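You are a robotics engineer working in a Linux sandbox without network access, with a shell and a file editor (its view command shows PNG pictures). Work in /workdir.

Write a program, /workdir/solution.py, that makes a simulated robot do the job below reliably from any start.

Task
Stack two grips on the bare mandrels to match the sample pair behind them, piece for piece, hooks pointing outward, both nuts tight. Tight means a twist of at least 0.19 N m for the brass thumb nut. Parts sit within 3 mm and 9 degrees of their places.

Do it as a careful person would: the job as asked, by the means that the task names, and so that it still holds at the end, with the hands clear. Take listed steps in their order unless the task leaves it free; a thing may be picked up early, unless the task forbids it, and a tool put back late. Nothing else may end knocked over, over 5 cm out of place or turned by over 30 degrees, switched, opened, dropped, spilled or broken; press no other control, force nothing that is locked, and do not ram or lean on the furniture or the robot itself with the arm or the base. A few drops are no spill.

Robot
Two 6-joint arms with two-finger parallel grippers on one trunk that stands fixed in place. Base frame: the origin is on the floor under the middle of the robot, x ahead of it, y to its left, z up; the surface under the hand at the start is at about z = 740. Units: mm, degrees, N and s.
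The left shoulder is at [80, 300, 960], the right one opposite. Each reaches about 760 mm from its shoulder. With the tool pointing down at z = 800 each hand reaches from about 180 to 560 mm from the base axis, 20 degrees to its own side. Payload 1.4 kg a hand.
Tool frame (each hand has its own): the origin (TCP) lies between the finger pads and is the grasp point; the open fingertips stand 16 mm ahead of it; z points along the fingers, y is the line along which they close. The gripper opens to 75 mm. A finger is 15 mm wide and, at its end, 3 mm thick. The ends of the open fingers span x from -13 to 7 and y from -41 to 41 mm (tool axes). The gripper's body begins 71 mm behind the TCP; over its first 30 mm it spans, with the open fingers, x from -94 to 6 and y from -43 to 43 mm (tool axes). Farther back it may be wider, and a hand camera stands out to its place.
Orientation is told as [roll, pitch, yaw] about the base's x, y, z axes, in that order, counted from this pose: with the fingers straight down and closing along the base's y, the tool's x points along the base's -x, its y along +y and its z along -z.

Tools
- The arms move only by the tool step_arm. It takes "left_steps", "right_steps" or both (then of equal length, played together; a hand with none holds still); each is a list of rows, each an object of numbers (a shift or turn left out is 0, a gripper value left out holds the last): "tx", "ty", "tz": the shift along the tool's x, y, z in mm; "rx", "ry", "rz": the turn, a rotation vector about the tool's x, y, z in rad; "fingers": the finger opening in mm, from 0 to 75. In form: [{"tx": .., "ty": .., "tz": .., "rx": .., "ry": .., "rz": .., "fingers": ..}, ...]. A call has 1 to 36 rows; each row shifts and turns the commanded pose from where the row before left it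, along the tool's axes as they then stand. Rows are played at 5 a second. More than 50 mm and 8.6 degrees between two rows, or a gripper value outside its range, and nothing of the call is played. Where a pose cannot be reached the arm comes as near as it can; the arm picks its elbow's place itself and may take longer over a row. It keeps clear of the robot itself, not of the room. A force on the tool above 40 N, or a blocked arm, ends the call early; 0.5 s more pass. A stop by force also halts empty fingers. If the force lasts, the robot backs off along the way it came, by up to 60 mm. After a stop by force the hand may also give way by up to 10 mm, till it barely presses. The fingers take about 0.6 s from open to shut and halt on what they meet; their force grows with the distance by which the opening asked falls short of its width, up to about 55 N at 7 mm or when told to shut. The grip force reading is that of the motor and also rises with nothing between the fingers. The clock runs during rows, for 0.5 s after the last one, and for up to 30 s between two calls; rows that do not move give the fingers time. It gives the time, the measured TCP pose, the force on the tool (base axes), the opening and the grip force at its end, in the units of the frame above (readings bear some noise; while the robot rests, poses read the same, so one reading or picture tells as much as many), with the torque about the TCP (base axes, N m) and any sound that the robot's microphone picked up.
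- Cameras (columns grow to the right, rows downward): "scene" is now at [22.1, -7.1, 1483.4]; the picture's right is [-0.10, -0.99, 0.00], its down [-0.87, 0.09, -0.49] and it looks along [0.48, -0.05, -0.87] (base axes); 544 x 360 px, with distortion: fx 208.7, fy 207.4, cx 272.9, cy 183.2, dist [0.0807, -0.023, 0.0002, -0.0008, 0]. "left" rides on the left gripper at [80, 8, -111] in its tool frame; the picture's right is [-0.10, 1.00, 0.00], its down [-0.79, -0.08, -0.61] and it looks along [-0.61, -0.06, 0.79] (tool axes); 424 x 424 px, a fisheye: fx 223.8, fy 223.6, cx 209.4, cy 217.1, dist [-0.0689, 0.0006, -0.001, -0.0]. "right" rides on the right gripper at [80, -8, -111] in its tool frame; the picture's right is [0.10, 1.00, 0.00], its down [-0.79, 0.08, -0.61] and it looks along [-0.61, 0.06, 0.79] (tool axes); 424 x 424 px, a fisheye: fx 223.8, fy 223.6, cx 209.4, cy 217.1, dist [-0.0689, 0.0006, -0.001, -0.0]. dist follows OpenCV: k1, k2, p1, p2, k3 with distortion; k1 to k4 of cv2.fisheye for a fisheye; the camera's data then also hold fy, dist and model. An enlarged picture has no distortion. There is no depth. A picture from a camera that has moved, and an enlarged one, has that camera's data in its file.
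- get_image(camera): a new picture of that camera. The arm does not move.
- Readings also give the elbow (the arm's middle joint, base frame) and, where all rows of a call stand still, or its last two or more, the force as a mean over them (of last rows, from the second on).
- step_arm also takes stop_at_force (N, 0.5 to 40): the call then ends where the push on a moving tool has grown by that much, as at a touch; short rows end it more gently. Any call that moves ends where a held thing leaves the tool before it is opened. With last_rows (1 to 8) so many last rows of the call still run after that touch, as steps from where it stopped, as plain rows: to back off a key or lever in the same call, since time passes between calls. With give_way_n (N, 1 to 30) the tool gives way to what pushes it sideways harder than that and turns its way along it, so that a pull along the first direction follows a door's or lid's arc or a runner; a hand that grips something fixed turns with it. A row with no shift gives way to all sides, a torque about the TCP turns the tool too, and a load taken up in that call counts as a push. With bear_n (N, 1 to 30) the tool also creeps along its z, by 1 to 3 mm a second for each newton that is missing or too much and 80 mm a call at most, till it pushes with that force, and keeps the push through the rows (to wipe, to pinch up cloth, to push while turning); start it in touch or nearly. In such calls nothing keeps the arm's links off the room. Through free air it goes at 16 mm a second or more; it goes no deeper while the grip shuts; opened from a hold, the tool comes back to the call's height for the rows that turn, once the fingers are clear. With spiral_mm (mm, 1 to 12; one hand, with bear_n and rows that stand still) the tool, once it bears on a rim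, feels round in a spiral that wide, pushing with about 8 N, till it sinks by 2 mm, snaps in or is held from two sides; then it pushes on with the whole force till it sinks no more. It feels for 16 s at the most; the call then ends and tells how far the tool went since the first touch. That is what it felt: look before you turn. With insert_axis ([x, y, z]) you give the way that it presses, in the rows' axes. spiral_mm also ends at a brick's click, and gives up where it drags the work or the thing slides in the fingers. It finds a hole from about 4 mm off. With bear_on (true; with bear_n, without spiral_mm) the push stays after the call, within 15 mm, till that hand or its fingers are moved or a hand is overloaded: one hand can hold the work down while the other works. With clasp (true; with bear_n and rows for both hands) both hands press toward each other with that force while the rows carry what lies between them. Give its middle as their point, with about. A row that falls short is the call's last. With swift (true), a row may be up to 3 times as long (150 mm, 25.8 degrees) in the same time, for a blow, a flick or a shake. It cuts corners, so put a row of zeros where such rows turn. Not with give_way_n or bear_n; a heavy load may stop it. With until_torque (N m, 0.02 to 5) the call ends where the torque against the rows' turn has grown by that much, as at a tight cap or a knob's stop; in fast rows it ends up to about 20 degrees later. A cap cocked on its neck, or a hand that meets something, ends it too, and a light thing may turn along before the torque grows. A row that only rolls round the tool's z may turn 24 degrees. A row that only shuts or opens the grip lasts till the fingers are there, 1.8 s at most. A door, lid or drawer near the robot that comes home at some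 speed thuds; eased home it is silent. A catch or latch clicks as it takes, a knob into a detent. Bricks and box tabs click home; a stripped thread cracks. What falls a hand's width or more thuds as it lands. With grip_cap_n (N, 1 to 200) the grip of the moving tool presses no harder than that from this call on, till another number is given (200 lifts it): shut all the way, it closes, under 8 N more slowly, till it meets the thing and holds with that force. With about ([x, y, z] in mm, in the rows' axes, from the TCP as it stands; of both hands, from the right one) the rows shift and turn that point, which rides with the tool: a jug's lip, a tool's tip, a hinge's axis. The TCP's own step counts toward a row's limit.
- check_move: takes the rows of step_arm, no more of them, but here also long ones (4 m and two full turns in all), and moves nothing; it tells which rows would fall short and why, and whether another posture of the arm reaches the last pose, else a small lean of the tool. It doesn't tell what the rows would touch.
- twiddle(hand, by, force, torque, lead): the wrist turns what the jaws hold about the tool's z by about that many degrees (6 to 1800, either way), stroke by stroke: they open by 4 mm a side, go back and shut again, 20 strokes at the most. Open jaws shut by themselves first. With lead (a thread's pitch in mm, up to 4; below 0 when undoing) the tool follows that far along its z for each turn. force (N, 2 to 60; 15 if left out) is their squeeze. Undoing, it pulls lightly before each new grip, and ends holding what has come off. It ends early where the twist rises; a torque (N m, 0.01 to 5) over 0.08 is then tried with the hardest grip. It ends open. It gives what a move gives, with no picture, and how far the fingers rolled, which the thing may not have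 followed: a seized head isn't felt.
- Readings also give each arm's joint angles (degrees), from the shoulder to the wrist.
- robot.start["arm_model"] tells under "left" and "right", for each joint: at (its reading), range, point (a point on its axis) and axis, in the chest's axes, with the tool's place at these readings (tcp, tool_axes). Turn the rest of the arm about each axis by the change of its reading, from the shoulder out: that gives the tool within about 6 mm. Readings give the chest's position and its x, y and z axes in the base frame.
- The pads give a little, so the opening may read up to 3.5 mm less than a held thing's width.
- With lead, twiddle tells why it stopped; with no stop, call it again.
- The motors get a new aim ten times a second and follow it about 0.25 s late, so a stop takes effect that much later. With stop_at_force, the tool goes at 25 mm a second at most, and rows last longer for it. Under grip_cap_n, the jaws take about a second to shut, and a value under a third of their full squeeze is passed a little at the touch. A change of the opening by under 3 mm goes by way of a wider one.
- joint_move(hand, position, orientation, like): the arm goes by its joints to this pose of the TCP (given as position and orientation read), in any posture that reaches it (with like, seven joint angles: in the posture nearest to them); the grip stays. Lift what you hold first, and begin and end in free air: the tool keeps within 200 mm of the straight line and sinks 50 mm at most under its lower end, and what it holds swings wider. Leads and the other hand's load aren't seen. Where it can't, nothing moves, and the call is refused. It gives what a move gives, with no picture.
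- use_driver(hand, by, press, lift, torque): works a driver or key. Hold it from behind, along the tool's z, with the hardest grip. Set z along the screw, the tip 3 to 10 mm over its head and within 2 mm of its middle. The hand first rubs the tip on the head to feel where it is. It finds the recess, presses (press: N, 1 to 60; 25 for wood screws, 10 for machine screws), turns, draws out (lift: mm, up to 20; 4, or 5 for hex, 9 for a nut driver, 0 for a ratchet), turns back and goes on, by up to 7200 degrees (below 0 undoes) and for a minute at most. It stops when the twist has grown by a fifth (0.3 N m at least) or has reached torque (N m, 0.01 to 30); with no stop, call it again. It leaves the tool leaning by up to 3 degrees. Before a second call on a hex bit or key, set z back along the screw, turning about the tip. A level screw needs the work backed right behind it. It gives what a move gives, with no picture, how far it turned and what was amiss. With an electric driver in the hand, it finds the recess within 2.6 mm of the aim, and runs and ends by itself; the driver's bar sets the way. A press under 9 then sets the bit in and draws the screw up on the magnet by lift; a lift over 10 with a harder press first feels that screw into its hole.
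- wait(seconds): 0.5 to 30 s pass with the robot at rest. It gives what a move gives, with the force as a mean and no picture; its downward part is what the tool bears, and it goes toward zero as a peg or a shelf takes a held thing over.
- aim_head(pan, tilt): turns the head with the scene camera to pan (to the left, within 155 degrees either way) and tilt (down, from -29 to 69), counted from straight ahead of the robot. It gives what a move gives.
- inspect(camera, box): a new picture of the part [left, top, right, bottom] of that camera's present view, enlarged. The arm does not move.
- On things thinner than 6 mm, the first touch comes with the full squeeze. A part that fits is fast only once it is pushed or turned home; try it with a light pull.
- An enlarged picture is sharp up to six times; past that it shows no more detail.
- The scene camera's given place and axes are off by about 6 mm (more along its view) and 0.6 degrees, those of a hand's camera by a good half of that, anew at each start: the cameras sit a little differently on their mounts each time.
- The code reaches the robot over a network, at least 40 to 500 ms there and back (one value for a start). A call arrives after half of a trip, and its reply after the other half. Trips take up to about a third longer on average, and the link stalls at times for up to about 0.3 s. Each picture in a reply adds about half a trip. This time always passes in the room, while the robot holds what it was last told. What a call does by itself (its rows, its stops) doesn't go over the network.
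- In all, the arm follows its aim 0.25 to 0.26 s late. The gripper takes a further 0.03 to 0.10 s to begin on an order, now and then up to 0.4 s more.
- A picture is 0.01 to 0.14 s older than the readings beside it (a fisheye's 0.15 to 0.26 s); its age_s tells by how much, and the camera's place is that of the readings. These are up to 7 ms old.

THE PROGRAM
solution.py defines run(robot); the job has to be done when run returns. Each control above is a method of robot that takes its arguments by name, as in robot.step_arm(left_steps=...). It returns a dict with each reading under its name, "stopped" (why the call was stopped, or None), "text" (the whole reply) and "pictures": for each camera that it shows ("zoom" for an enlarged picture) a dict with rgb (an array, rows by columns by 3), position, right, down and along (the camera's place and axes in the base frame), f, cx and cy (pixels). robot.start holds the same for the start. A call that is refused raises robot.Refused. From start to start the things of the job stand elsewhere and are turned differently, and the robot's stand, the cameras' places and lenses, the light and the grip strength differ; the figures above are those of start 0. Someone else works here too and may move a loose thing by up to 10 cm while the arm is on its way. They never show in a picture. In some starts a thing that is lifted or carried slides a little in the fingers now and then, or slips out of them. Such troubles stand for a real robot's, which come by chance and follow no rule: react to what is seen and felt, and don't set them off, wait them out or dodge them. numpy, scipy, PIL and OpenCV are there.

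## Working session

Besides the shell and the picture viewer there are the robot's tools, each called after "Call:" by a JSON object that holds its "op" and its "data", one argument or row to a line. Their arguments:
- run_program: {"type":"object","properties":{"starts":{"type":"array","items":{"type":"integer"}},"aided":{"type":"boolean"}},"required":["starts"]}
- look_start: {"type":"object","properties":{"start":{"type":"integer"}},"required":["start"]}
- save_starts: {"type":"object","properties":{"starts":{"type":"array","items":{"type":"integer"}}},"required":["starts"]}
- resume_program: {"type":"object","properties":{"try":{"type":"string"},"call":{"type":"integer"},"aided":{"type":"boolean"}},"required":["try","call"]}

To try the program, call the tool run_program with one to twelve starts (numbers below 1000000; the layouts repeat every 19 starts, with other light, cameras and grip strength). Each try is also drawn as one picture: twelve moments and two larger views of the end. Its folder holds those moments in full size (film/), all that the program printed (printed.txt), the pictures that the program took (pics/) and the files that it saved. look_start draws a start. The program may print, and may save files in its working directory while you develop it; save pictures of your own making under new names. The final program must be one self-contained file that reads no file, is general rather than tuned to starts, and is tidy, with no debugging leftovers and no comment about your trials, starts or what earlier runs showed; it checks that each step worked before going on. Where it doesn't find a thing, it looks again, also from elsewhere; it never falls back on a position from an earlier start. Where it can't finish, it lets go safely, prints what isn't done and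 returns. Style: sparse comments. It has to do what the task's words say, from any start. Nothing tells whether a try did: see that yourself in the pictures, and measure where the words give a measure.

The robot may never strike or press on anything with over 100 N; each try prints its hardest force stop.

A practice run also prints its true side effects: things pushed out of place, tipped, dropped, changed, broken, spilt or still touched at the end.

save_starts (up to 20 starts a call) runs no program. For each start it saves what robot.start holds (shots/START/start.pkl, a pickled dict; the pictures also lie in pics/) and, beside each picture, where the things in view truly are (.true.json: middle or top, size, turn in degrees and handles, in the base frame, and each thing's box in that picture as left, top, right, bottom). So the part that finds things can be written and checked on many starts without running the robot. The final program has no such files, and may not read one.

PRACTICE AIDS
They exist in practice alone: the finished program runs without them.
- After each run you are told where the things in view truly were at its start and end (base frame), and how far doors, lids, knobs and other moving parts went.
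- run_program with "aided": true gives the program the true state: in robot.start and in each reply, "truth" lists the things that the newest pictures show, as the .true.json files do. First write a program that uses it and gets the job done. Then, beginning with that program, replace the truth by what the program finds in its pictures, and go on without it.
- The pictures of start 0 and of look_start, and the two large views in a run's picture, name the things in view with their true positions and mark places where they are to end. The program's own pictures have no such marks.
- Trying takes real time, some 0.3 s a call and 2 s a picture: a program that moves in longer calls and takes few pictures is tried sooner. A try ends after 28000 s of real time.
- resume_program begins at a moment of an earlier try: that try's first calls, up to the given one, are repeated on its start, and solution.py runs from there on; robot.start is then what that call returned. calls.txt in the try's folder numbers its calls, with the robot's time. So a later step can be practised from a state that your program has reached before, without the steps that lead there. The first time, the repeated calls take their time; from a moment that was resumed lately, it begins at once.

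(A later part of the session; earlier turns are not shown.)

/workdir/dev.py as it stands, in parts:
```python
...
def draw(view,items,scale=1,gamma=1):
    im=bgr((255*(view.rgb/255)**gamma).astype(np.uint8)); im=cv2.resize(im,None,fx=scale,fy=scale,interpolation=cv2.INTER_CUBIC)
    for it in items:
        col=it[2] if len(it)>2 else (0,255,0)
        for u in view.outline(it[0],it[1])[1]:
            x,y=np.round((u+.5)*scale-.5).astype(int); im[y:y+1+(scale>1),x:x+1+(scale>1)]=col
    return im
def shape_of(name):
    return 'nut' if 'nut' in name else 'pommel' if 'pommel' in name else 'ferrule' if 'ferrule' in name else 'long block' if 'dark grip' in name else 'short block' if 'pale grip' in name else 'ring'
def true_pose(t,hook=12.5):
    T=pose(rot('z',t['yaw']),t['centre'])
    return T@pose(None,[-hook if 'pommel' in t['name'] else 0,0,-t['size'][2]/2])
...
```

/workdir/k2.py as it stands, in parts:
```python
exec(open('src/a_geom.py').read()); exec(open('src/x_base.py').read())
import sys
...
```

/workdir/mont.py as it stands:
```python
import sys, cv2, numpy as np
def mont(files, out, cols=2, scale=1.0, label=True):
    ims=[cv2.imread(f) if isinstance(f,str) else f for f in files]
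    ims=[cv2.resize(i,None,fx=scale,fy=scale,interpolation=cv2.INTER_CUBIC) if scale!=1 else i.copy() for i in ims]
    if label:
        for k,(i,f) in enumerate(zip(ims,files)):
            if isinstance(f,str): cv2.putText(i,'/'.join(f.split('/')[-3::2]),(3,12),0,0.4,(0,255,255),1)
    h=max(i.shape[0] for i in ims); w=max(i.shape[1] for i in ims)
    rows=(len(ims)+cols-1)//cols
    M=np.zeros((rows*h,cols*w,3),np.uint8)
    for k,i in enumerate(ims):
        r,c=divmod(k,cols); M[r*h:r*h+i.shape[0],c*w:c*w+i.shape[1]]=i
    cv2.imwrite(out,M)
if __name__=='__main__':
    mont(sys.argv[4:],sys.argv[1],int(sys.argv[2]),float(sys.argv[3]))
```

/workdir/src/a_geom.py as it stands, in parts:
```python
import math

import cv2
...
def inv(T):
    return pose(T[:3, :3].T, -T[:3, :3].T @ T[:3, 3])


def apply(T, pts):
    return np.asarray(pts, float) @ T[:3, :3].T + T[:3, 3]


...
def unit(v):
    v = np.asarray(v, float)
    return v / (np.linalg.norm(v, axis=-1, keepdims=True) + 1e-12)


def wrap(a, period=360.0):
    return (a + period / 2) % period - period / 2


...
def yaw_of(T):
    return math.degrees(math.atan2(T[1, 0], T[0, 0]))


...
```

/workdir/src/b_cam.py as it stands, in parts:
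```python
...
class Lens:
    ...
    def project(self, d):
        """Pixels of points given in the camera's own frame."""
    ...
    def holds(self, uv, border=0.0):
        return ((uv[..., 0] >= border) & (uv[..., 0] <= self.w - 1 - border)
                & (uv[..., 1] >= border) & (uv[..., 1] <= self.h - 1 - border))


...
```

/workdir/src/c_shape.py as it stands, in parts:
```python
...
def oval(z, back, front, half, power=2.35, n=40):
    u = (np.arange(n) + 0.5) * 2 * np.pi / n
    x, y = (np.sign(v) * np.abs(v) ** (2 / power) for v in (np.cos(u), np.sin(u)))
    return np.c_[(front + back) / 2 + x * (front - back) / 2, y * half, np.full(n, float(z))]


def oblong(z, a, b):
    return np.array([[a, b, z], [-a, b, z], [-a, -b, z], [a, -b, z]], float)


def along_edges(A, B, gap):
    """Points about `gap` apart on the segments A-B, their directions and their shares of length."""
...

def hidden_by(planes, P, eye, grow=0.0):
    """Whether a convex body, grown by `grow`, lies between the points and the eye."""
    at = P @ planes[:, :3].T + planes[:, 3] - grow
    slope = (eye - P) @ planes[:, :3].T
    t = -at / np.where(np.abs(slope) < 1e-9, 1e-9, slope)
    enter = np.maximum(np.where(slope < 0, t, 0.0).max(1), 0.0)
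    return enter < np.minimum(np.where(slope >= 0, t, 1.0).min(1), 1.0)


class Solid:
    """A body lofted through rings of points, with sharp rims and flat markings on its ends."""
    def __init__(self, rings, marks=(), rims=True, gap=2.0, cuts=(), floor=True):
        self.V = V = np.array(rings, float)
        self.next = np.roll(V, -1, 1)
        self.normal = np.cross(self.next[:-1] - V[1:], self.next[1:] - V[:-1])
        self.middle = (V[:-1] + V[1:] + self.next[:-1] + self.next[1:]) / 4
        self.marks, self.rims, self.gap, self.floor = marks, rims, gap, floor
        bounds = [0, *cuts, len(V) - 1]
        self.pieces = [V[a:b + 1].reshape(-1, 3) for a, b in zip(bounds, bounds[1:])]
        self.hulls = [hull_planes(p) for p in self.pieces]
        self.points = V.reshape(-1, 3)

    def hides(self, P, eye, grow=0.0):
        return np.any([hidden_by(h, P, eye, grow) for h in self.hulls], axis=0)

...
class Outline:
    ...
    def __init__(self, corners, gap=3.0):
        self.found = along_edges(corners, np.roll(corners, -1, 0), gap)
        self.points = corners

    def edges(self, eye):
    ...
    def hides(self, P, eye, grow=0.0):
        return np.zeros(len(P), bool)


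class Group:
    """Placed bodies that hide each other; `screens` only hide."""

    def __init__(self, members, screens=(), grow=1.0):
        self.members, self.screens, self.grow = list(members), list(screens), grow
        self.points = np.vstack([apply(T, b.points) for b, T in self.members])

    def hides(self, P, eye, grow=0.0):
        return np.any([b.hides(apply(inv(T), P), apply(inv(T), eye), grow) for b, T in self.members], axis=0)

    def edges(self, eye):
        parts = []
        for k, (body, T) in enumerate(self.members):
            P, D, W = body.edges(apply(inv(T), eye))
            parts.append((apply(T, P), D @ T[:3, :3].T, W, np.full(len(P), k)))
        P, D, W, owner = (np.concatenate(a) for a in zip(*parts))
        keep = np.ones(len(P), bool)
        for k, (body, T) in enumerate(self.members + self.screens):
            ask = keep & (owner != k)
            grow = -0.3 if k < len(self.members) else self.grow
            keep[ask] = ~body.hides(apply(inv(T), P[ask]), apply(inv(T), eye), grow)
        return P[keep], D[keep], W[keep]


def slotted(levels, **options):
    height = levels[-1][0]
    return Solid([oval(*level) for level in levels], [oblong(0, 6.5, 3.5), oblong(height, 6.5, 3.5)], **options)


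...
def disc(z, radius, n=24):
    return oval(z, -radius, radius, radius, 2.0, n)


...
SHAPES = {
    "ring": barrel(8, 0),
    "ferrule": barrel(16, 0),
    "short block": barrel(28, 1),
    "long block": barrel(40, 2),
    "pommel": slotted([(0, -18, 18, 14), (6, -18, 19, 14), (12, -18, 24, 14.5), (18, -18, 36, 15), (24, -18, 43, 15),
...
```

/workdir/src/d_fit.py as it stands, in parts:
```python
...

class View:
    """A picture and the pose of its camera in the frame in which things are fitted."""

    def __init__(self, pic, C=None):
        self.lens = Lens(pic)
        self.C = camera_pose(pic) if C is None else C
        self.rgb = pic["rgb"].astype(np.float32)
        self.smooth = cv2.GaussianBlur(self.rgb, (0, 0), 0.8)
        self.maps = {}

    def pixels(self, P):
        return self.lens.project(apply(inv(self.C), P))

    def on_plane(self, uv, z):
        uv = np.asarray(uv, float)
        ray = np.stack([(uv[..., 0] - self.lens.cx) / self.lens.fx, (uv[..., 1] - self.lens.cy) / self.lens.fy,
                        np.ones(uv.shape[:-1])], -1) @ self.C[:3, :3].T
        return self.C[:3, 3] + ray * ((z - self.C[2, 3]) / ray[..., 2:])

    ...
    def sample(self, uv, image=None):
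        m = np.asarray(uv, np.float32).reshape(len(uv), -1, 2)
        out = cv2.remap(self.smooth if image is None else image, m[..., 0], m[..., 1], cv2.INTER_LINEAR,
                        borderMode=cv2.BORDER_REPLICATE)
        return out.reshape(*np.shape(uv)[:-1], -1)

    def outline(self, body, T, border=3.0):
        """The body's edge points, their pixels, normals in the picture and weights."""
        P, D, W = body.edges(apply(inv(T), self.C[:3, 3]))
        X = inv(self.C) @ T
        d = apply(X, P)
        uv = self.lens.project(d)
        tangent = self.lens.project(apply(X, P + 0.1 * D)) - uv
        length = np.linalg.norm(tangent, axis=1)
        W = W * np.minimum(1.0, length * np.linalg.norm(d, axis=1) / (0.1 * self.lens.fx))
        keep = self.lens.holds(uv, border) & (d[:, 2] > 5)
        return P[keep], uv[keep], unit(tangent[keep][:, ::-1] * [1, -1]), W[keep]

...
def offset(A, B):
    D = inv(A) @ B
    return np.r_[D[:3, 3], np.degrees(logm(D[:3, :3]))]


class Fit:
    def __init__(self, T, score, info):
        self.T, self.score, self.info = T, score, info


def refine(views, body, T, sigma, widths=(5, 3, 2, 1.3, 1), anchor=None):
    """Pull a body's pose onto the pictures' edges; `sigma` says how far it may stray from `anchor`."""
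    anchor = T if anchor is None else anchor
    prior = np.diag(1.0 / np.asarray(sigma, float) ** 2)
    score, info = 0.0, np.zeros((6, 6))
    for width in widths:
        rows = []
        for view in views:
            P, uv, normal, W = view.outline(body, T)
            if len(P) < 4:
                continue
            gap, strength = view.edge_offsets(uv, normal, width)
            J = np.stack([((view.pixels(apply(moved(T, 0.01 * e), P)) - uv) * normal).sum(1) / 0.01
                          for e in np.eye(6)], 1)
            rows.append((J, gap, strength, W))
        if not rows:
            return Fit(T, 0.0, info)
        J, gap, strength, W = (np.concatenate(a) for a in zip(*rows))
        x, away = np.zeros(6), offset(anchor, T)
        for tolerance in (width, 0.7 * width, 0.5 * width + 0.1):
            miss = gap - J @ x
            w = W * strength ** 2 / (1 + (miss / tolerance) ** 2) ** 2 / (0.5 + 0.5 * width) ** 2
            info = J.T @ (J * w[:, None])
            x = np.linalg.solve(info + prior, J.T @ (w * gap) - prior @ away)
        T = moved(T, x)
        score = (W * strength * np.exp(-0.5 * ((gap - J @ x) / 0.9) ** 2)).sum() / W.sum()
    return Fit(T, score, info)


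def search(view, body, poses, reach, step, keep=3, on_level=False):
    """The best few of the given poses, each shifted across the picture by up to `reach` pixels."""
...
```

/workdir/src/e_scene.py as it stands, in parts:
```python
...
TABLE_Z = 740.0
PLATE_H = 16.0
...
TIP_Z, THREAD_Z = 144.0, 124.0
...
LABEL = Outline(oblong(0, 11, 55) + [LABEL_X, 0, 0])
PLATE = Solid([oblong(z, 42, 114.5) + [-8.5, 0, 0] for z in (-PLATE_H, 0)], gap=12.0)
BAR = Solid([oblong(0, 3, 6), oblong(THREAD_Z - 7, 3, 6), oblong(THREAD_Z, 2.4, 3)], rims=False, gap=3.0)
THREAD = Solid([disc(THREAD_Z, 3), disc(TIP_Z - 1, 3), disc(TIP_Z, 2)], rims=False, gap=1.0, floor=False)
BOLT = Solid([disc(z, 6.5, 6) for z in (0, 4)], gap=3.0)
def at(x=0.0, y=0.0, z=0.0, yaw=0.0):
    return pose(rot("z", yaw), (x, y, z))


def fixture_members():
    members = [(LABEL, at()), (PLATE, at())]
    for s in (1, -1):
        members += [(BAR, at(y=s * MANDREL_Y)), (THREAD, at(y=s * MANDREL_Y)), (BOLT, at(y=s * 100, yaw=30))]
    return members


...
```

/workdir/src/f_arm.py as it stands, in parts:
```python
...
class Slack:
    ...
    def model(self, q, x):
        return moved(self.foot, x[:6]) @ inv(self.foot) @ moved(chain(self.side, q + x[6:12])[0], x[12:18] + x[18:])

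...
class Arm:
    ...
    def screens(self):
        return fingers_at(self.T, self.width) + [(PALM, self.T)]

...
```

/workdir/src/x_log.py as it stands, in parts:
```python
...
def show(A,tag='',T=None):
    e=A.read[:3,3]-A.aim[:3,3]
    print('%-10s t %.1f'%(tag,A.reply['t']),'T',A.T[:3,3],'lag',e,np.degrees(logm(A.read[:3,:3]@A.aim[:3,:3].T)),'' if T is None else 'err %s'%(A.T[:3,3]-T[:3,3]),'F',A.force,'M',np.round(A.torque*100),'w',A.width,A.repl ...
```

```bash
cd /workdir && mkdir -p old && cp -r src old/src_v1 && python3 - <<'EOF'
import re
s=open('src/c_shape.py').read()
s=s.replace('''def hidden_by(planes, P, eye, grow=0.0):
    """Whether a convex body, grown by `grow`, lies between the points and the eye."""''','''def hidden_by(planes, P, eye, grow=0.0):
    """Whether a convex body, grown by `grow`, lies between the points and the eye."""''')
a=s.index('class Group:'); b=s.index('def slotted')
s=s[:a]+'''class Group:
    """Placed bodies that hide each other."""

    def __init__(self, members):
        self.members = list(members)
        self.points = np.vstack([apply(T, b.points) for b, T in self.members])

    def edges(self, eye):
        parts = []
        for k, (body, T) in enumerate(self.members):
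            P, D, W = body.edges(apply(inv(T), eye))
            parts.append((apply(T, P), D @ T[:3, :3].T, W, np.full(len(P), k)))
        P, D, W, owner = (np.concatenate(a) for a in zip(*parts))
        keep = np.ones(len(P), bool)
        for k, (body, T) in enumerate(self.members):
            ask = keep & (owner != k)
            keep[ask] = ~body.hides(apply(inv(T), P[ask]), apply(inv(T), eye), -0.3)
        return P[keep], D[keep], W[keep]


'''+s[b:]
s=s.replace('''        self.found = along_edges(corners, np.roll(corners, -1, 0), gap)
        self.points = corners
''','''        self.found = along_edges(corners, np.roll(corners, -1, 0), gap)
        self.points, self.pieces, self.hulls = corners, [], []
''')
s=s.replace('''        self.points = V.reshape(-1, 3)
''','''        self.points = V.reshape(-1, 3)
        self.height = self.points[:, 2].max()
''')
open('src/c_shape.py','w').write(s)

s=open('src/d_fit.py').read()
s=s.replace('''        self.maps = {}

''','''        self.maps, self.screens = {}, []

''',1)
s=s.replace('''    def outline(self, body, T, border=3.0):''','''    def behind(self, items, grow=1.0):
        """This view, with placed bodies that hide what lies behind them."""
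        view = copy.copy(self)
        view.screens = list(self.screens)
        for body, T in items:
            X = inv(self.C) @ T
            for piece, planes in zip(body.pieces, body.hulls):
                normals = planes[:, :3] @ X[:3, :3].T
                view.screens.append((np.c_[normals, planes[:, 3] - normals @ X[:3, 3] - grow], *cone(apply(X, piece))))
        return view

    def visible(self, d, border=3.0):
        """Which points, given in the camera's frame, show in the picture."""
        keep = self.lens.holds(self.lens.project(d), border) & (d[:, 2] > 5)
        rays = unit(d)
        for planes, axis, spread in self.screens:
            ask = keep & (rays @ axis > math.cos(spread + 0.03))
            if ask.any():
                keep[ask] = ~hidden_by(planes, d[ask], np.zeros(3))
        return keep

    def colours(self, P):
        """The colours at those of the points that show."""
        P = P[self.visible(apply(inv(self.C), P))]
        return self.sample(self.pixels(P)) if len(P) else np.zeros((0, 3))

    def outline(self, body, T, border=3.0):''')
s=s.replace("keep = self.lens.holds(uv, border) & (d[:, 2] > 5)\n        return P[keep], uv","keep = self.visible(d, border)\n        return P[keep], uv")
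s=s.replace('''class View:''','''def cone(d):
    """Axis and half angle of a cone from the origin round the points."""
    axis = unit(d.mean(0))
    return axis, math.acos(np.clip((unit(d) @ axis).min(), -1, 1))


class View:''')
s=s.replace('''    def __init__(self, T, score, info):
        self.T, self.score, self.info = T, score, info
''','''    """A pose, the mean edge support of its outline, that outline's visible length and its information."""

    def __init__(self, T, score=0.0, length=0.0, info=np.zeros((6, 6))):
        self.T, self.score, self.length, self.info = T, score, length, info
        self.merit = length * (score - 0.25)
''')
s=s.replace("    score, info = 0.0, np.zeros((6, 6))\n","").replace("return Fit(T, 0.0, info)","return Fit(T)")
s=s.replace('''        score = (W * strength * np.exp(-0.5 * ((gap - J @ x) / 0.9) ** 2)).sum() / W.sum()
    return Fit(T, score, info)''','''    support = W * strength * np.exp(-0.5 * ((gap - J @ x) / 0.9) ** 2)
    return Fit(T, support.sum() / W.sum(), W.sum(), info)''')
open('src/d_fit.py','w').write(s)
s=open('src/a_geom.py').read().replace("import math\n","import copy\nimport math\n",1); open('src/a_geom.py','w').write(s)
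EOF
cat > src/e_things.py <<'EOF'


# ------------------------------------------------------------- the loose parts

# Mean and spread of a top face's brightness, redness and yellowness against the bench top, as logarithms.
TINTS = {
    "brass": ((-0.40, 0.12, 0.70), (0.45, 0.08, 0.14)),
    "steel": ((-0.05, -0.15, -0.18), (0.28, 0.06, 0.06)),
    "black": ((-0.70, -0.06, -0.11), (0.20, 0.06, 0.06)),
    "white": ((0.50, -0.15, -0.16), (0.12, 0.06, 0.06)),
    "red": ((-0.35, 0.87, -0.04), (0.20, 0.16, 0.08)),
    "dark": ((-0.40, 0.18, -0.05), (0.15, 0.05, 0.05)),
    "pale": ((0.31, -0.03, 0.09), (0.11, 0.06, 0.05)),
}
KINDS = [("brass", "ferrule"), ("steel", "ferrule"), ("brass", "ring"), ("black", "ring"), ("white", "ring"),
         ("red", "ring"), ("dark", "long block"), ("pale", "short block"), ("dark", "pommel"), ("pale", "pommel"),
         ("brass", "nut")]
NUT = ("brass", "nut")
ON_BENCH = (100, 100, 0.2, 0.1, 0.1, 100)


class Thing:
    def __init__(self, kind, T, merit=0.0):
        self.kind, self.T, self.merit = kind, T, merit
        self.tint, self.shape = kind
        self.body, self.name = SHAPES[self.shape], " ".join(kind)

    @property
    def middle(self):
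        return apply(self.T, self.body.points.mean(0))


def tint_of(colour, bench):
    d = np.log(colour + 5.0) - np.log(bench + 5.0)
    return np.stack([d.mean(-1), d[..., 0] - d[..., 1], d[..., 1] - d[..., 2]], -1)


def face_tint(view, shape, T):
    """The tint of a part's top face against the bench round it."""
    height = SHAPES[shape].height
    face = view.colours(apply(T, disc(height, 7.5) if shape == "nut" else oval(height, -12, 12, 9.5)))
    bench = view.colours(np.vstack([disc(TABLE_Z, r) for r in (36, 48, 60)]) + T[:3, 3] * [1, 1, 0])
    return tint_of(np.median(face, 0), np.median(bench, 0)) if len(face) and len(bench) else np.full(3, 9.0)


def misfit(tint, name):
    mean, spread = TINTS[name]
    return float(np.linalg.norm((tint - mean) / spread))


def yaws_of(shape, step):
    return np.arange(0, {"nut": 1, "pommel": 360}.get(shape, 180), step)


def odd_spots(view, fixed):
    """Pixels at which something stands out from the bench top, the plainest first."""
    small = cv2.resize(view.rgb, None, fx=0.25, fy=0.25, interpolation=cv2.INTER_AREA).astype(np.uint8)
    bench = cv2.resize(cv2.medianBlur(small, 35), view.rgb.shape[1::-1]).astype(np.float32)
    odd = np.minimum(np.linalg.norm(tint_of(view.smooth, bench) / np.float32([0.13, 0.04, 0.045]), axis=2), 4)
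    for body, T in fixed:
        for piece in body.pieces:
            if apply(inv(view.C) @ T, piece)[:, 2].min() > 5:
                hull = cv2.convexHull(view.pixels(apply(T, piece)).astype(np.int32))
                cv2.fillConvexPoly(odd, hull, 0)
                cv2.polylines(odd, [hull], True, 0, 5)
    scale = view.scale(view.on_plane([view.lens.cx, view.lens.cy], TABLE_Z))
    odd = cv2.GaussianBlur(odd, (0, 0), 5 * scale)
    peaks = np.argwhere((odd >= cv2.dilate(odd, np.ones((int(16 * scale),) * 2, np.uint8))) & (odd > 1.5))
    return peaks[np.argsort(-odd[tuple(peaks.T)])][:, ::-1].astype(float)


def identify(view, uv):
    """The part that best explains the edges and the tint near a pixel."""
    best = None
    for shape, body in SHAPES.items():
        middle = view.on_plane(uv, TABLE_Z + 0.6 * body.height)
        poses = [at(*middle[:2], TABLE_Z, yaw) @ at(x=-body.points[:, 0].mean()) for yaw in yaws_of(shape, 15)]
        reach = (26 if shape == "pommel" else 18) * view.scale(middle)
        for T in search(view, body, poses, reach, 2, 3, True):
            fit = refine([view], body, T, (5, 5, 0.1, 0.1, 0.1, 10), (3, 2, 1.3, 1))
            tint = face_tint(view, shape, fit.T)
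            for kind in KINDS:
                merit = fit.merit - 3 * max(misfit(tint, kind[0]) - 2, 0) ** 2
                if kind[1] == shape and fit.score > 0.33 and (best is None or merit > best.merit):
                    best = Thing(kind, fit.T, merit)
    return best


def find_things(view, fixed):
    """The loose parts in an enlarged picture; `fixed` are the other bodies that it may show."""
    view, found = view.behind(fixed), []
    for uv in odd_spots(view, fixed)[:30]:
        p = view.on_plane(uv, TABLE_Z + 8)
        near = min(math.hypot(p[0] - 60, p[1] - 300 * s) for s in (1, -1))
        if near > 850 or p[0] < 190 or any(t.body.hides(apply(inv(t.T), [p]), apply(inv(t.T), view.C[:3, 3]), 3)[0]
                                           for t in found):
            continue
        thing = identify(view, uv)
        if thing and thing.merit > 6:
            found.append(thing)
    return found


def merged(things):
    """Of several sightings of one part, the best."""
    kept = []
    for thing in sorted(things, key=lambda t: -t.merit):
        if all(np.linalg.norm((thing.middle - t.middle)[:2]) > 26 for t in kept):
            kept.append(thing)
    return kept
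EOF
cat > k17.py <<'EOF'
from dev import *
import time
def sample_members():
    return [(PLATE,at()),(LABEL,at())]+[(Solid([oval(z,-20,20,17) for z in (0,145)]),at(y=s*60,yaw=90)) for s in (1,-1)]+[(SHAPES['pommel'],at(y=s*60,z=z,yaw=90*s)) for s,z in ((1,88),(-1,96))]
res={}
for n in map(int,sys.argv[1:]):
    l=pickle.load(open('runs/009_start%d/log.pkl'%n,'rb')); t0=time.time()
    z=View(l['pics'][0]); b=Group(fixture_members()); F=l['F']; S=l['S']
    T=search(z,b,[at(*F[:3,3],yaw=a) for a in (-4,-2,0,2,4)],16,2,1,True)[0]; F=refine([z],b,T,[10,10,.1,.1,.1,3]).T; S=F@at(x=250)
    fixed=[(b,F@T) for b,T in fixture_members()]+[(b,S@T) for b,T in sample_members()]
    al=[]
    for p in l['pics'][2:]: al+=find_things(View(p),fixed)
    th=merged(al); tr=list(l['truth']); print(n,len(al),len(th),'%.1fs'%(time.time()-t0),'min merit %.0f'%min(t.merit for t in th))
    E=[]
    for t in th:
        u=min(tr,key=lambda u:np.linalg.norm(true_pose(u)[:2,3]-t.T[:2,3])); P=true_pose(u); e=t.T[:2,3]-P[:2,3]
        if np.linalg.norm(e)>25: print('   extra',t.name,t.T[:2,3],'%.0f'%t.merit); continue
        dy=wrap(yaw_of(t.T)-u['yaw'],360 if t.shape=='pommel' else 180)*(t.shape!='nut'); E.append([*e,dy])
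        if shape_of(u['name'])!=t.shape or not u['name'].startswith(t.tint) or abs(dy)>8: print('   WRONG',t.name,u['name'],e,dy,t.merit)
    E=np.array(E); print('   matched',len(E),E.mean(0),E.std(0),np.abs(E-E.mean(0)).max(0))
    pickle.dump((F,S,[(t.kind,t.T) for t in th]),open('v/lay%d.pkl'%n,'wb'))
EOF
export OMP_NUM_THREADS=1; (python3 k17.py 19 20 21 22 23 > v/o1.txt 2>&1 &) ; python3 k17.py 24 25 26 27 28; sleep 5; cat v/o1.txt
```

```text
24 32 17 20.6s min merit 19
   extra brass nut [ 808.17 -349.42] 51
   matched 16 [10.38 -5.58 -0.13] [2.5  3.14 1.2 ] [6.5  5.5  2.78]
25 33 17 21.7s min merit 43
   extra brass nut [ 747.1  -344.04] 56
   WRONG steel ferrule white bone ring [-15.54  -2.37] -0.20833846128499545 47.103874461417014
   matched 16 [-11.86  -1.79  -0.34] [1.24 0.63 1.25] [3.68 1.6  2.84]
26 35 17 19.4s min merit 29
   extra brass nut [ 598.06 -288.61] 55
   matched 16 [ -2.65 -10.39  -0.57] [0.45 0.4  1.59] [0.84 0.83 3.3 ]
27 34 17 21.1s min merit 41
   extra brass nut [ 664.59 -321.85] 55
   matched 16 [-1.16  1.2  -0.39] [1.8  2.01 1.62] [3.45 3.51 2.58]
28 35 17 21.5s min merit 32
   extra brass nut [ 511.4  -397.78] 51
   matched 16 [-5.53 -3.85 -0.82] [2.06 3.07 1.8 ] [4.53 5.72 3.08]
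19 32 17 17.7s min merit 38
   extra brass nut [ 706.35 -285.89] 52
   matched 16 [-9.72  0.37  0.12] [0.54 0.5  1.38] [1.26 1.03 3.12]
20 34 17 17.1s min merit 36
   extra brass nut [570.35 -78.12] 44
   matched 16 [16.07 -6.58 -0.38] [2.47 1.7  1.61] [4.67 4.12 4.04]
21 31 17 20.5s min merit 18
   extra brass nut [ 676.2  -308.15] 56
   matched 16 [ 5.77 10.86  0.59] [0.45 1.04 2.03] [0.85 2.34 5.  ]
22 34 17 23.4s min merit 34
   extra brass nut [ 586.97 -199.17] 39
   WRONG pale short block pale grip block [-11.86  -5.7 ] -9.541791047220514 34.206190796442606
   matched 16 [-9.61 -4.31 -0.59] [1.69 1.24 2.83] [3.01 2.24 8.95]
23 35 17 19.8s min merit 32
   extra brass nut [ 701.14 -264.13] 50
   WRONG steel ferrule white bone ring [-4.27 13.27] 1.7398901346720095 47.8610036985827
   matched 16 [ 0.08 15.49  0.07] [1.63 2.29 1.87] [4.35 6.27 3.36]
```

```bash
cd /workdir && cat > k18.py <<'EOF'
from dev import *
exec(open('src/e_things.py').read())
seq={1:[('brass',16),('black',8),('white',8),('dark',40),('white',8),('black',8),('dark',32),('brass',8)],-1:[('steel',16),('red',8),('pale',28),('black',8),('pale',28),('red',8),('pale',32)]}
D={};ims=[]
for n in range(19,29):
    l=pickle.load(open('runs/009_start%d/log.pkl'%n,'rb'))
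    z=View(l['pics'][1]); b=Group([(PLATE,at()),(LABEL,at())]); S=l['S']
    T=search(z,b,[at(*S[:3,3],yaw=a) for a in (-4,-2,0,2,4)],24,2,1,True)[0]; f=refine([z],b,T,[10,10,.1,.1,.1,3]); S=f.T
    F=pickle.load(open('v/lay%d.pkl'%n,'rb'))[0]
    print(n,'%.2f'%f.score,offset(F,S))
    bench=np.median(z.colours(apply(S,oblong(-16,80,140)*np.linspace(1,1.15,8)[:,None,None]).reshape(-1,3)*[1,1,0]+[0,0,740]),0)
    items=[(b,S)]
    for s in (1,-1):
        h=0
        for t,d in seq[s]:
            sh={16:'ferrule',8:'ring',40:'long block',28:'short block',32:'pommel'}[d]; items.append((SHAPES[sh],S@at(y=60*s,z=h,yaw=90*s)))
            for zz in np.arange(h+2,h+d,4):
                c=np.median(z.colours(apply(S,[[-14,60*s+y,zz] for y in np.linspace(-7,7,8)])),0); D.setdefault(t,[]).append([*tint_of(c,bench),zz-h,d])
            h+=d
    if n<23: cv2.imwrite('v/s%d.png'%n,draw(z,[(Group([(b,S@at()) for b,_ in items[1:1]]+items[1:]),np.eye(4)),(b,S)],1))
for t,a in D.items(): a=np.array(a); print(t,np.median(a[:,:3],0),np.percentile(a[:,:3],5,0),np.percentile(a[:,:3],95,0))
EOF
python3 k18.py; python3 mont.py v/a.png 2 1.5 v/s19.png v/s20.png v/s21.png v/s22.png
```

```text
19 0.60 [244.02  -0.09   0.04  -0.04  -0.02  -0.1 ]
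20 0.46 [250.54   0.41  -0.25   0.05   0.05   0.06]
21 0.59 [245.52   1.18  -0.02  -0.15  -0.01  -0.14]
22 0.57 [243.34  -1.26   0.     0.1    0.     0.13]
23 0.57 [246.84   2.07  -0.04   0.02  -0.01  -0.03]
24 0.50 [250.79  -1.21  -0.15  -0.03   0.02   0.07]
25 0.43 [245.68 -25.64  -0.12  -0.05   0.03   0.18]
26 0.43 [246.24 -27.34  -0.21   0.09   0.03   0.13]
27 0.57 [246.93   2.    -0.06  -0.01  -0.    -0.05]
28 0.53 [242.22  -0.62   0.1    0.02  -0.02  -0.17]
brass [-0.86  0.26  1.04] [-1.17 -0.    0.01] [0.   0.29 1.23]
black [-0.86  0.   -0.  ] [-1.05 -0.08 -0.07] [0.01 0.07 0.35]
white [ 0.42 -0.08 -0.07] [-0.24 -0.12 -0.11] [0.52 0.04 0.03]
dark [-0.57  0.19 -0.02] [-0.73 -0.   -0.07] [0.02 0.25 0.02]
steel [-0.65  0.02  0.04] [-0.93 -0.01 -0.03] [0.06 0.05 0.07]
red [-0.45  0.74  0.02] [-0.63  0.01 -0.08] [-0.03  0.99  0.13]
pale [0.13 0.07 0.16] [-0.31  0.    0.  ] [0.33 0.12 0.2 ]
```

View /workdir/v/a.png

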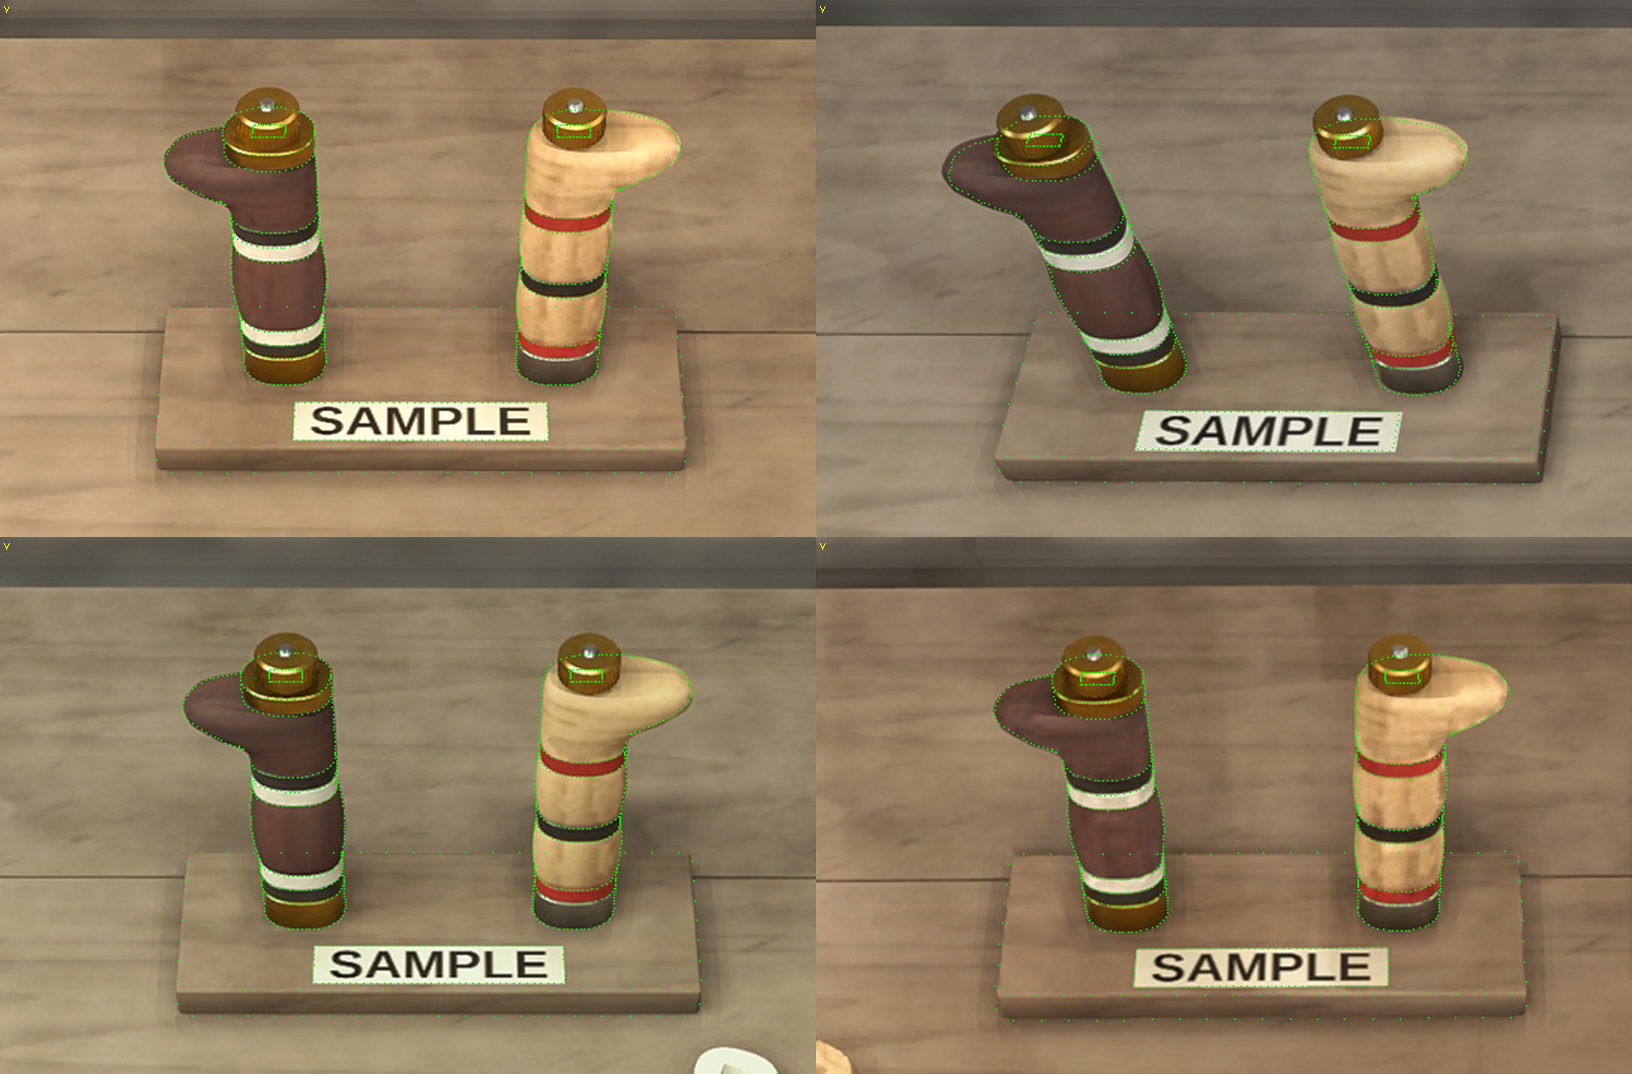

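```bash
cd /workdir && python3 - <<'EOF'
s=open('src/e_scene.py').read()
s=s.replace("THREAD = Solid([disc(THREAD_Z, 3), disc(TIP_Z - 1, 3), disc(TIP_Z, 2)], rims=False, gap=1.0, floor=False)","THREAD = Solid([disc(THREAD_Z, 3), disc(TIP_Z - 2, 3), disc(TIP_Z, 1.7)], rims=False, gap=1.0, floor=False)")
s+='''

def fit_plate(view, members, rough):
    """A plate's level pose from an enlarged picture."""
    body, yaw = Group(members), yaw_of(rough)
    poses = search(view, body, [at(*rough[:3, 3], yaw + a) for a in range(-8, 9, 2)], 60, 2, 5, True)
    fit = max((refine([view], body, T, (10, 10, 0.1, 0.1, 0.1, 3)) for T in poses), key=lambda f: f.score)
    return at(*fit.T[:2, 3], TABLE_Z + PLATE_H, yaw_of(fit.T)) if fit.score > 0.35 else None
'''
open('src/e_scene.py','w').write(s)
s=open('src/e_things.py').read()
s=s.replace('''KINDS = [''','''FLANKS = {
    "brass": ((-0.90, 0.26, 1.00), (0.35, 0.10, 0.25)),
    "steel": ((-0.65, 0.02, 0.03), (0.25, 0.05, 0.05)),
    "black": ((-0.90, -0.02, -0.02), (0.20, 0.06, 0.06)),
    "white": ((0.40, -0.08, -0.07), (0.20, 0.05, 0.05)),
    "red": ((-0.45, 0.80, 0.02), (0.20, 0.20, 0.10)),
    "dark": ((-0.60, 0.20, -0.02), (0.20, 0.05, 0.05)),
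    "pale": ((0.10, 0.07, 0.16), (0.22, 0.05, 0.05)),
}
KINDS = [''',1)
s=s.replace('''def misfit(tint, name):
    mean, spread = TINTS[name]
    return float(np.linalg.norm((tint - mean) / spread))
''','''def misfit(tint, model):
    return (((tint - model[0]) / model[1]) ** 2).sum(-1)
''')
a=s.index("def identify"); b=s.index("def find_things")
s=s[:a]+'''def identify(view, uv):
    """For each kind of part, the one that best explains the edges and the tint near a pixel."""
    guesses = {}
    for shape, body in SHAPES.items():
        middle = view.on_plane(uv, TABLE_Z + 0.6 * body.height)
        poses = [at(*middle[:2], TABLE_Z, yaw) @ at(x=-body.points[:, 0].mean()) for yaw in yaws_of(shape, 15)]
        reach = (26 if shape == "pommel" else 18) * view.scale(middle)
        for T in search(view, body, poses, reach, 2, 3, True):
            fit = refine([view], body, T, (5, 5, 0.1, 0.1, 0.1, 10), (3, 2, 1.3, 1))
            tint = face_tint(view, shape, fit.T)
            for kind in KINDS:
                merit = fit.merit - 1.5 * misfit(tint, TINTS[kind[0]])
                if kind[1] == shape and fit.score > 0.3 and (kind not in guesses or merit > guesses[kind].merit):
                    guesses[kind] = Thing(kind, fit.T, merit)
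    return sorted(guesses.values(), key=lambda t: -t.merit)


'''+'''def find_things(view, fixed):
    """The loose parts in an enlarged picture, each as a list of guesses; `fixed` are the other bodies."""
    view, found = view.behind(fixed), []
    for uv in odd_spots(view, fixed)[:30]:
        p = view.on_plane(uv, TABLE_Z + 8)
        near = min(math.hypot(p[0] - 60, p[1] - 300 * s) for s in (1, -1))
        clear = view.behind([(g[0].body, g[0].T) for g in found], 3).visible(apply(inv(view.C), [p]), 8)[0]
        if clear and near < 850 and p[0] > 190:
            guesses = identify(view, uv)
            if guesses and guesses[0].merit > 4:
                found.append(guesses)
    return found


def sort_out(sightings, wanted):
    """One thing for each place, with the kinds shared out so that they match the wanted ones."""
    places = []
    for guesses in sorted(sightings, key=lambda g: -g[0].merit):
        if all(np.linalg.norm((guesses[0].middle - g[0].middle)[:2]) > 26 for g in places):
            places.append(guesses)
    things = [g[0] for g in places]
    worth = np.array([[max([t.merit - g[0].merit + 10 + 0.01 * t.merit for t in g if t.kind == kind] + [0])
                       for kind in wanted] for g in places]).reshape(len(places), len(wanted))
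    for i, k in zip(*optimize.linear_sum_assignment(-worth)):
        if worth[i, k] > 0:
            things[i] = next(t for t in places[i] if t.kind == wanted[k])
    return things


def read_stack(view, foot):
    """The kinds in a finished grip from the foot up, and how badly they explain its colours."""
    bench = np.median(view.colours(np.vstack([disc(TABLE_Z, r) for r in (90, 100)]) + foot[:3, 3] * [1, 1, 0]), 0)
    flank = np.array([[[-14, y, z] for y in range(-7, 8, 2)] for z in np.arange(-3, TIP_Z) + 0.5])
    tints = tint_of(np.median(view.sample(view.pixels(apply(foot, flank))), 1), bench)
    sums = {name: np.r_[0, np.cumsum(np.minimum(misfit(tints, model), 16))] for name, model in FLANKS.items()}
    readings = []
    for first in range(7):
        ways = {0: (0.0, [])}
        for z in range(0, int(THREAD_Z), 4):
            for kind in KINDS[:-1] if z in ways else []:
                top = z + int(SHAPES[kind[1]].height)
                if top <= TIP_Z - 12:
                    cost = ways[z][0] + 10 + sums[kind[0]][first + top] - sums[kind[0]][first + z]
                    ways[top] = min(ways.get(top, (np.inf,)), (cost, ways[z][1] + [kind]))
        readings += [(cost / top, kinds + [NUT]) for top, (cost, kinds) in ways.items() if top > THREAD_Z]
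    return min(readings)[::-1]
'''
open('src/e_things.py','w').write(s)
EOF
cat > k18.py <<'EOF'
from dev import *
for n in range(19,29):
    l=pickle.load(open('runs/009_start%d/log.pkl'%n,'rb'))
    z=View(l['pics'][1]); S=fit_plate(z,[(PLATE,at()),(LABEL,at())],l['S']); F=fit_plate(View(l['pics'][0]),fixture_members(),l['F'])
    print(n,offset(F,S)[[0,1,5]],offset(S,l['S'])[[0,1,5]],offset(F,l['F'])[[0,1,5]])
    for s in (1,-1):
        k,c=read_stack(z,S@at(y=60*s)); print('    %.1f'%c,' '.join(a[:2]+b[0] for a,b in k))
EOF
python3 k18.py
```

```text
19 [244.02  -0.1   -0.11] [-0.72  1.81 -4.89] [-2.56 -1.17 -0.01]
    2.5 brf blr whr dal whr blr dap brr brn
    2.7 stf rer pas blr pas rer pap brn
20 [250.54   0.37   0.09] [2.27 5.65 5.32] [-2.06  4.13  0.4 ]
    2.2 brf blr whr dal whr blr dap brr brn
    1.9 stf rer pas blr pas rer pap brn
21 [245.53   1.19  -0.09] [ 3.08 11.15  9.94] [-0.01 -5.27 -5.15]
    2.5 brf blr whr dal whr blr dap brr brn
    2.5 stf rer pas blr pas rer pap brn
22 [243.34  -1.19   0.18] [ 2.12 12.42  9.52] [-0.08  3.38 -0.3 ]
    3.2 brf blr whr dal whr blr dap brr brn
    3.1 stf rer pas blr pas rer pap brn
23 [246.85   1.99  -0.07] [ 5.01  3.55 -0.21] [-0.33 -5.3  -5.29]
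    2.6 brf blr whr dal whr blr dap brr brn
    2.2 stf rer pas blr pas rer pap brn
24 [250.76  -0.92   0.11] [ 2.52 -6.02 -9.71] [-1.23  0.46  0.4 ]
    2.4 brf blr whr dal whr blr dap brr brn
    2.1 stf rer pas blr pas rer pap brnTraceback (most recent call last):
  File "/workdir/k18.py", line 5, in <module>
    print(n,offset(F,S)[[0,1,5]],offset(S,l['S'])[[0,1,5]],offset(F,l['F'])[[0,1,5]])
            ~~~~~~^^^^^
  File "/workdir/src/d_fit.py", line 136, in offset
    D = inv(A) @ B
        ~~~~~~~^~~
ValueError: matmul: Input operand 1 does not have enough dimensions (has 0, gufunc core with signature (n?,k),(k,m?)->(n?,m?) requires 1)
```

```bash
cd /workdir && sed -i 's/for a in range(-8, 9, 2)\], 60, 2, 5, True)/for a in range(-24, 25, 2)], 60, 2, 6, True)/' src/e_scene.py && python3 k18.py | tail -12 && python3 - <<'EOF'
s=open('/workdir/k17.py').read()
s=s.replace("th=merged(al)","th=sort_out(al,W)").replace("res={}","""res={}
W=[('brass','ferrule'),('steel','ferrule'),('brass','ring')]+[('black','ring')]*3+[('white','ring'),('red','ring'),('pale','short block'),NUT]*2+[('dark','long block'),('dark','pommel'),('pale','pommel')]""")
s=s.replace("    th=sort_out","    print('   raw kinds ok',sorted(t.kind for t in sort_out(al,[]))==sorted(W))\n    th=sort_out")
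open('/workdir/k17.py','w').write(s)
EOF
export OMP_NUM_THREADS=1; (python3 k17.py 19 20 21 22 23 > v/o1.txt 2>&1 &) ; python3 k17.py 24 25 26 27 28|grep -v 'extra brass nut\|matched 16'; sleep 5; grep -v 'extra brass nut\|matched 16' v/o1.txt
```

```text
25 [245.61   1.22   0.1 ] [  1.36 -42.04  15.1 ] [-1.01 -5.98 -4.8 ]
    2.6 brf blr whr dal whr blr dap brr brn
    2.1 stf rer pas blr pas rer pap brn
26 [246.22  -0.81  -0.08] [  1.38 -42.03  15.1 ] [-3.27 -4.15  0.03]
    2.4 brf blr whr dal whr blr dap brr brn
    2.1 stf rer pas blr pas rer pap brn
27 [246.94   1.96  -0.02] [ 5.11 13.2  10.37] [-2.31 -1.54  0.35]
    2.6 brf blr whr dal whr blr dap brr brn
    2.1 stf rer pas blr pas rer pap brn
28 [242.22  -0.69  -0.21] [ 2.29 12.22 10.23] [-0.91 -0.73  0.02]
    2.5 brf blr whr dal whr blr dap brr brn
    2.1 stf rer pas blr pas rer pap brn
   raw kinds ok True
24 31 17 16.4s min merit 18
   raw kinds ok True
25 30 17 17.1s min merit 41
   raw kinds ok True
26 35 17 18.7s min merit 29
   WRONG pale short block pale grip block [ -2.72 -10.38] -8.714363662531866 44.62925296146765
   raw kinds ok True
27 28 17 17.5s min merit 40
   raw kinds ok True
28 31 17 18.9s min merit 30
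   raw kinds ok True
19 29 17 14.7s min merit 38
   raw kinds ok True
20 31 17 16.1s min merit 36
   raw kinds ok True
21 30 17 18.4s min merit 16
   raw kinds ok True
22 29 17 18.4s min merit 33
   WRONG pale short block pale grip block [-11.86  -5.7 ] -9.541791047220514 32.95182232575051
   raw kinds ok True
23 33 17 18.5s min merit 32
```

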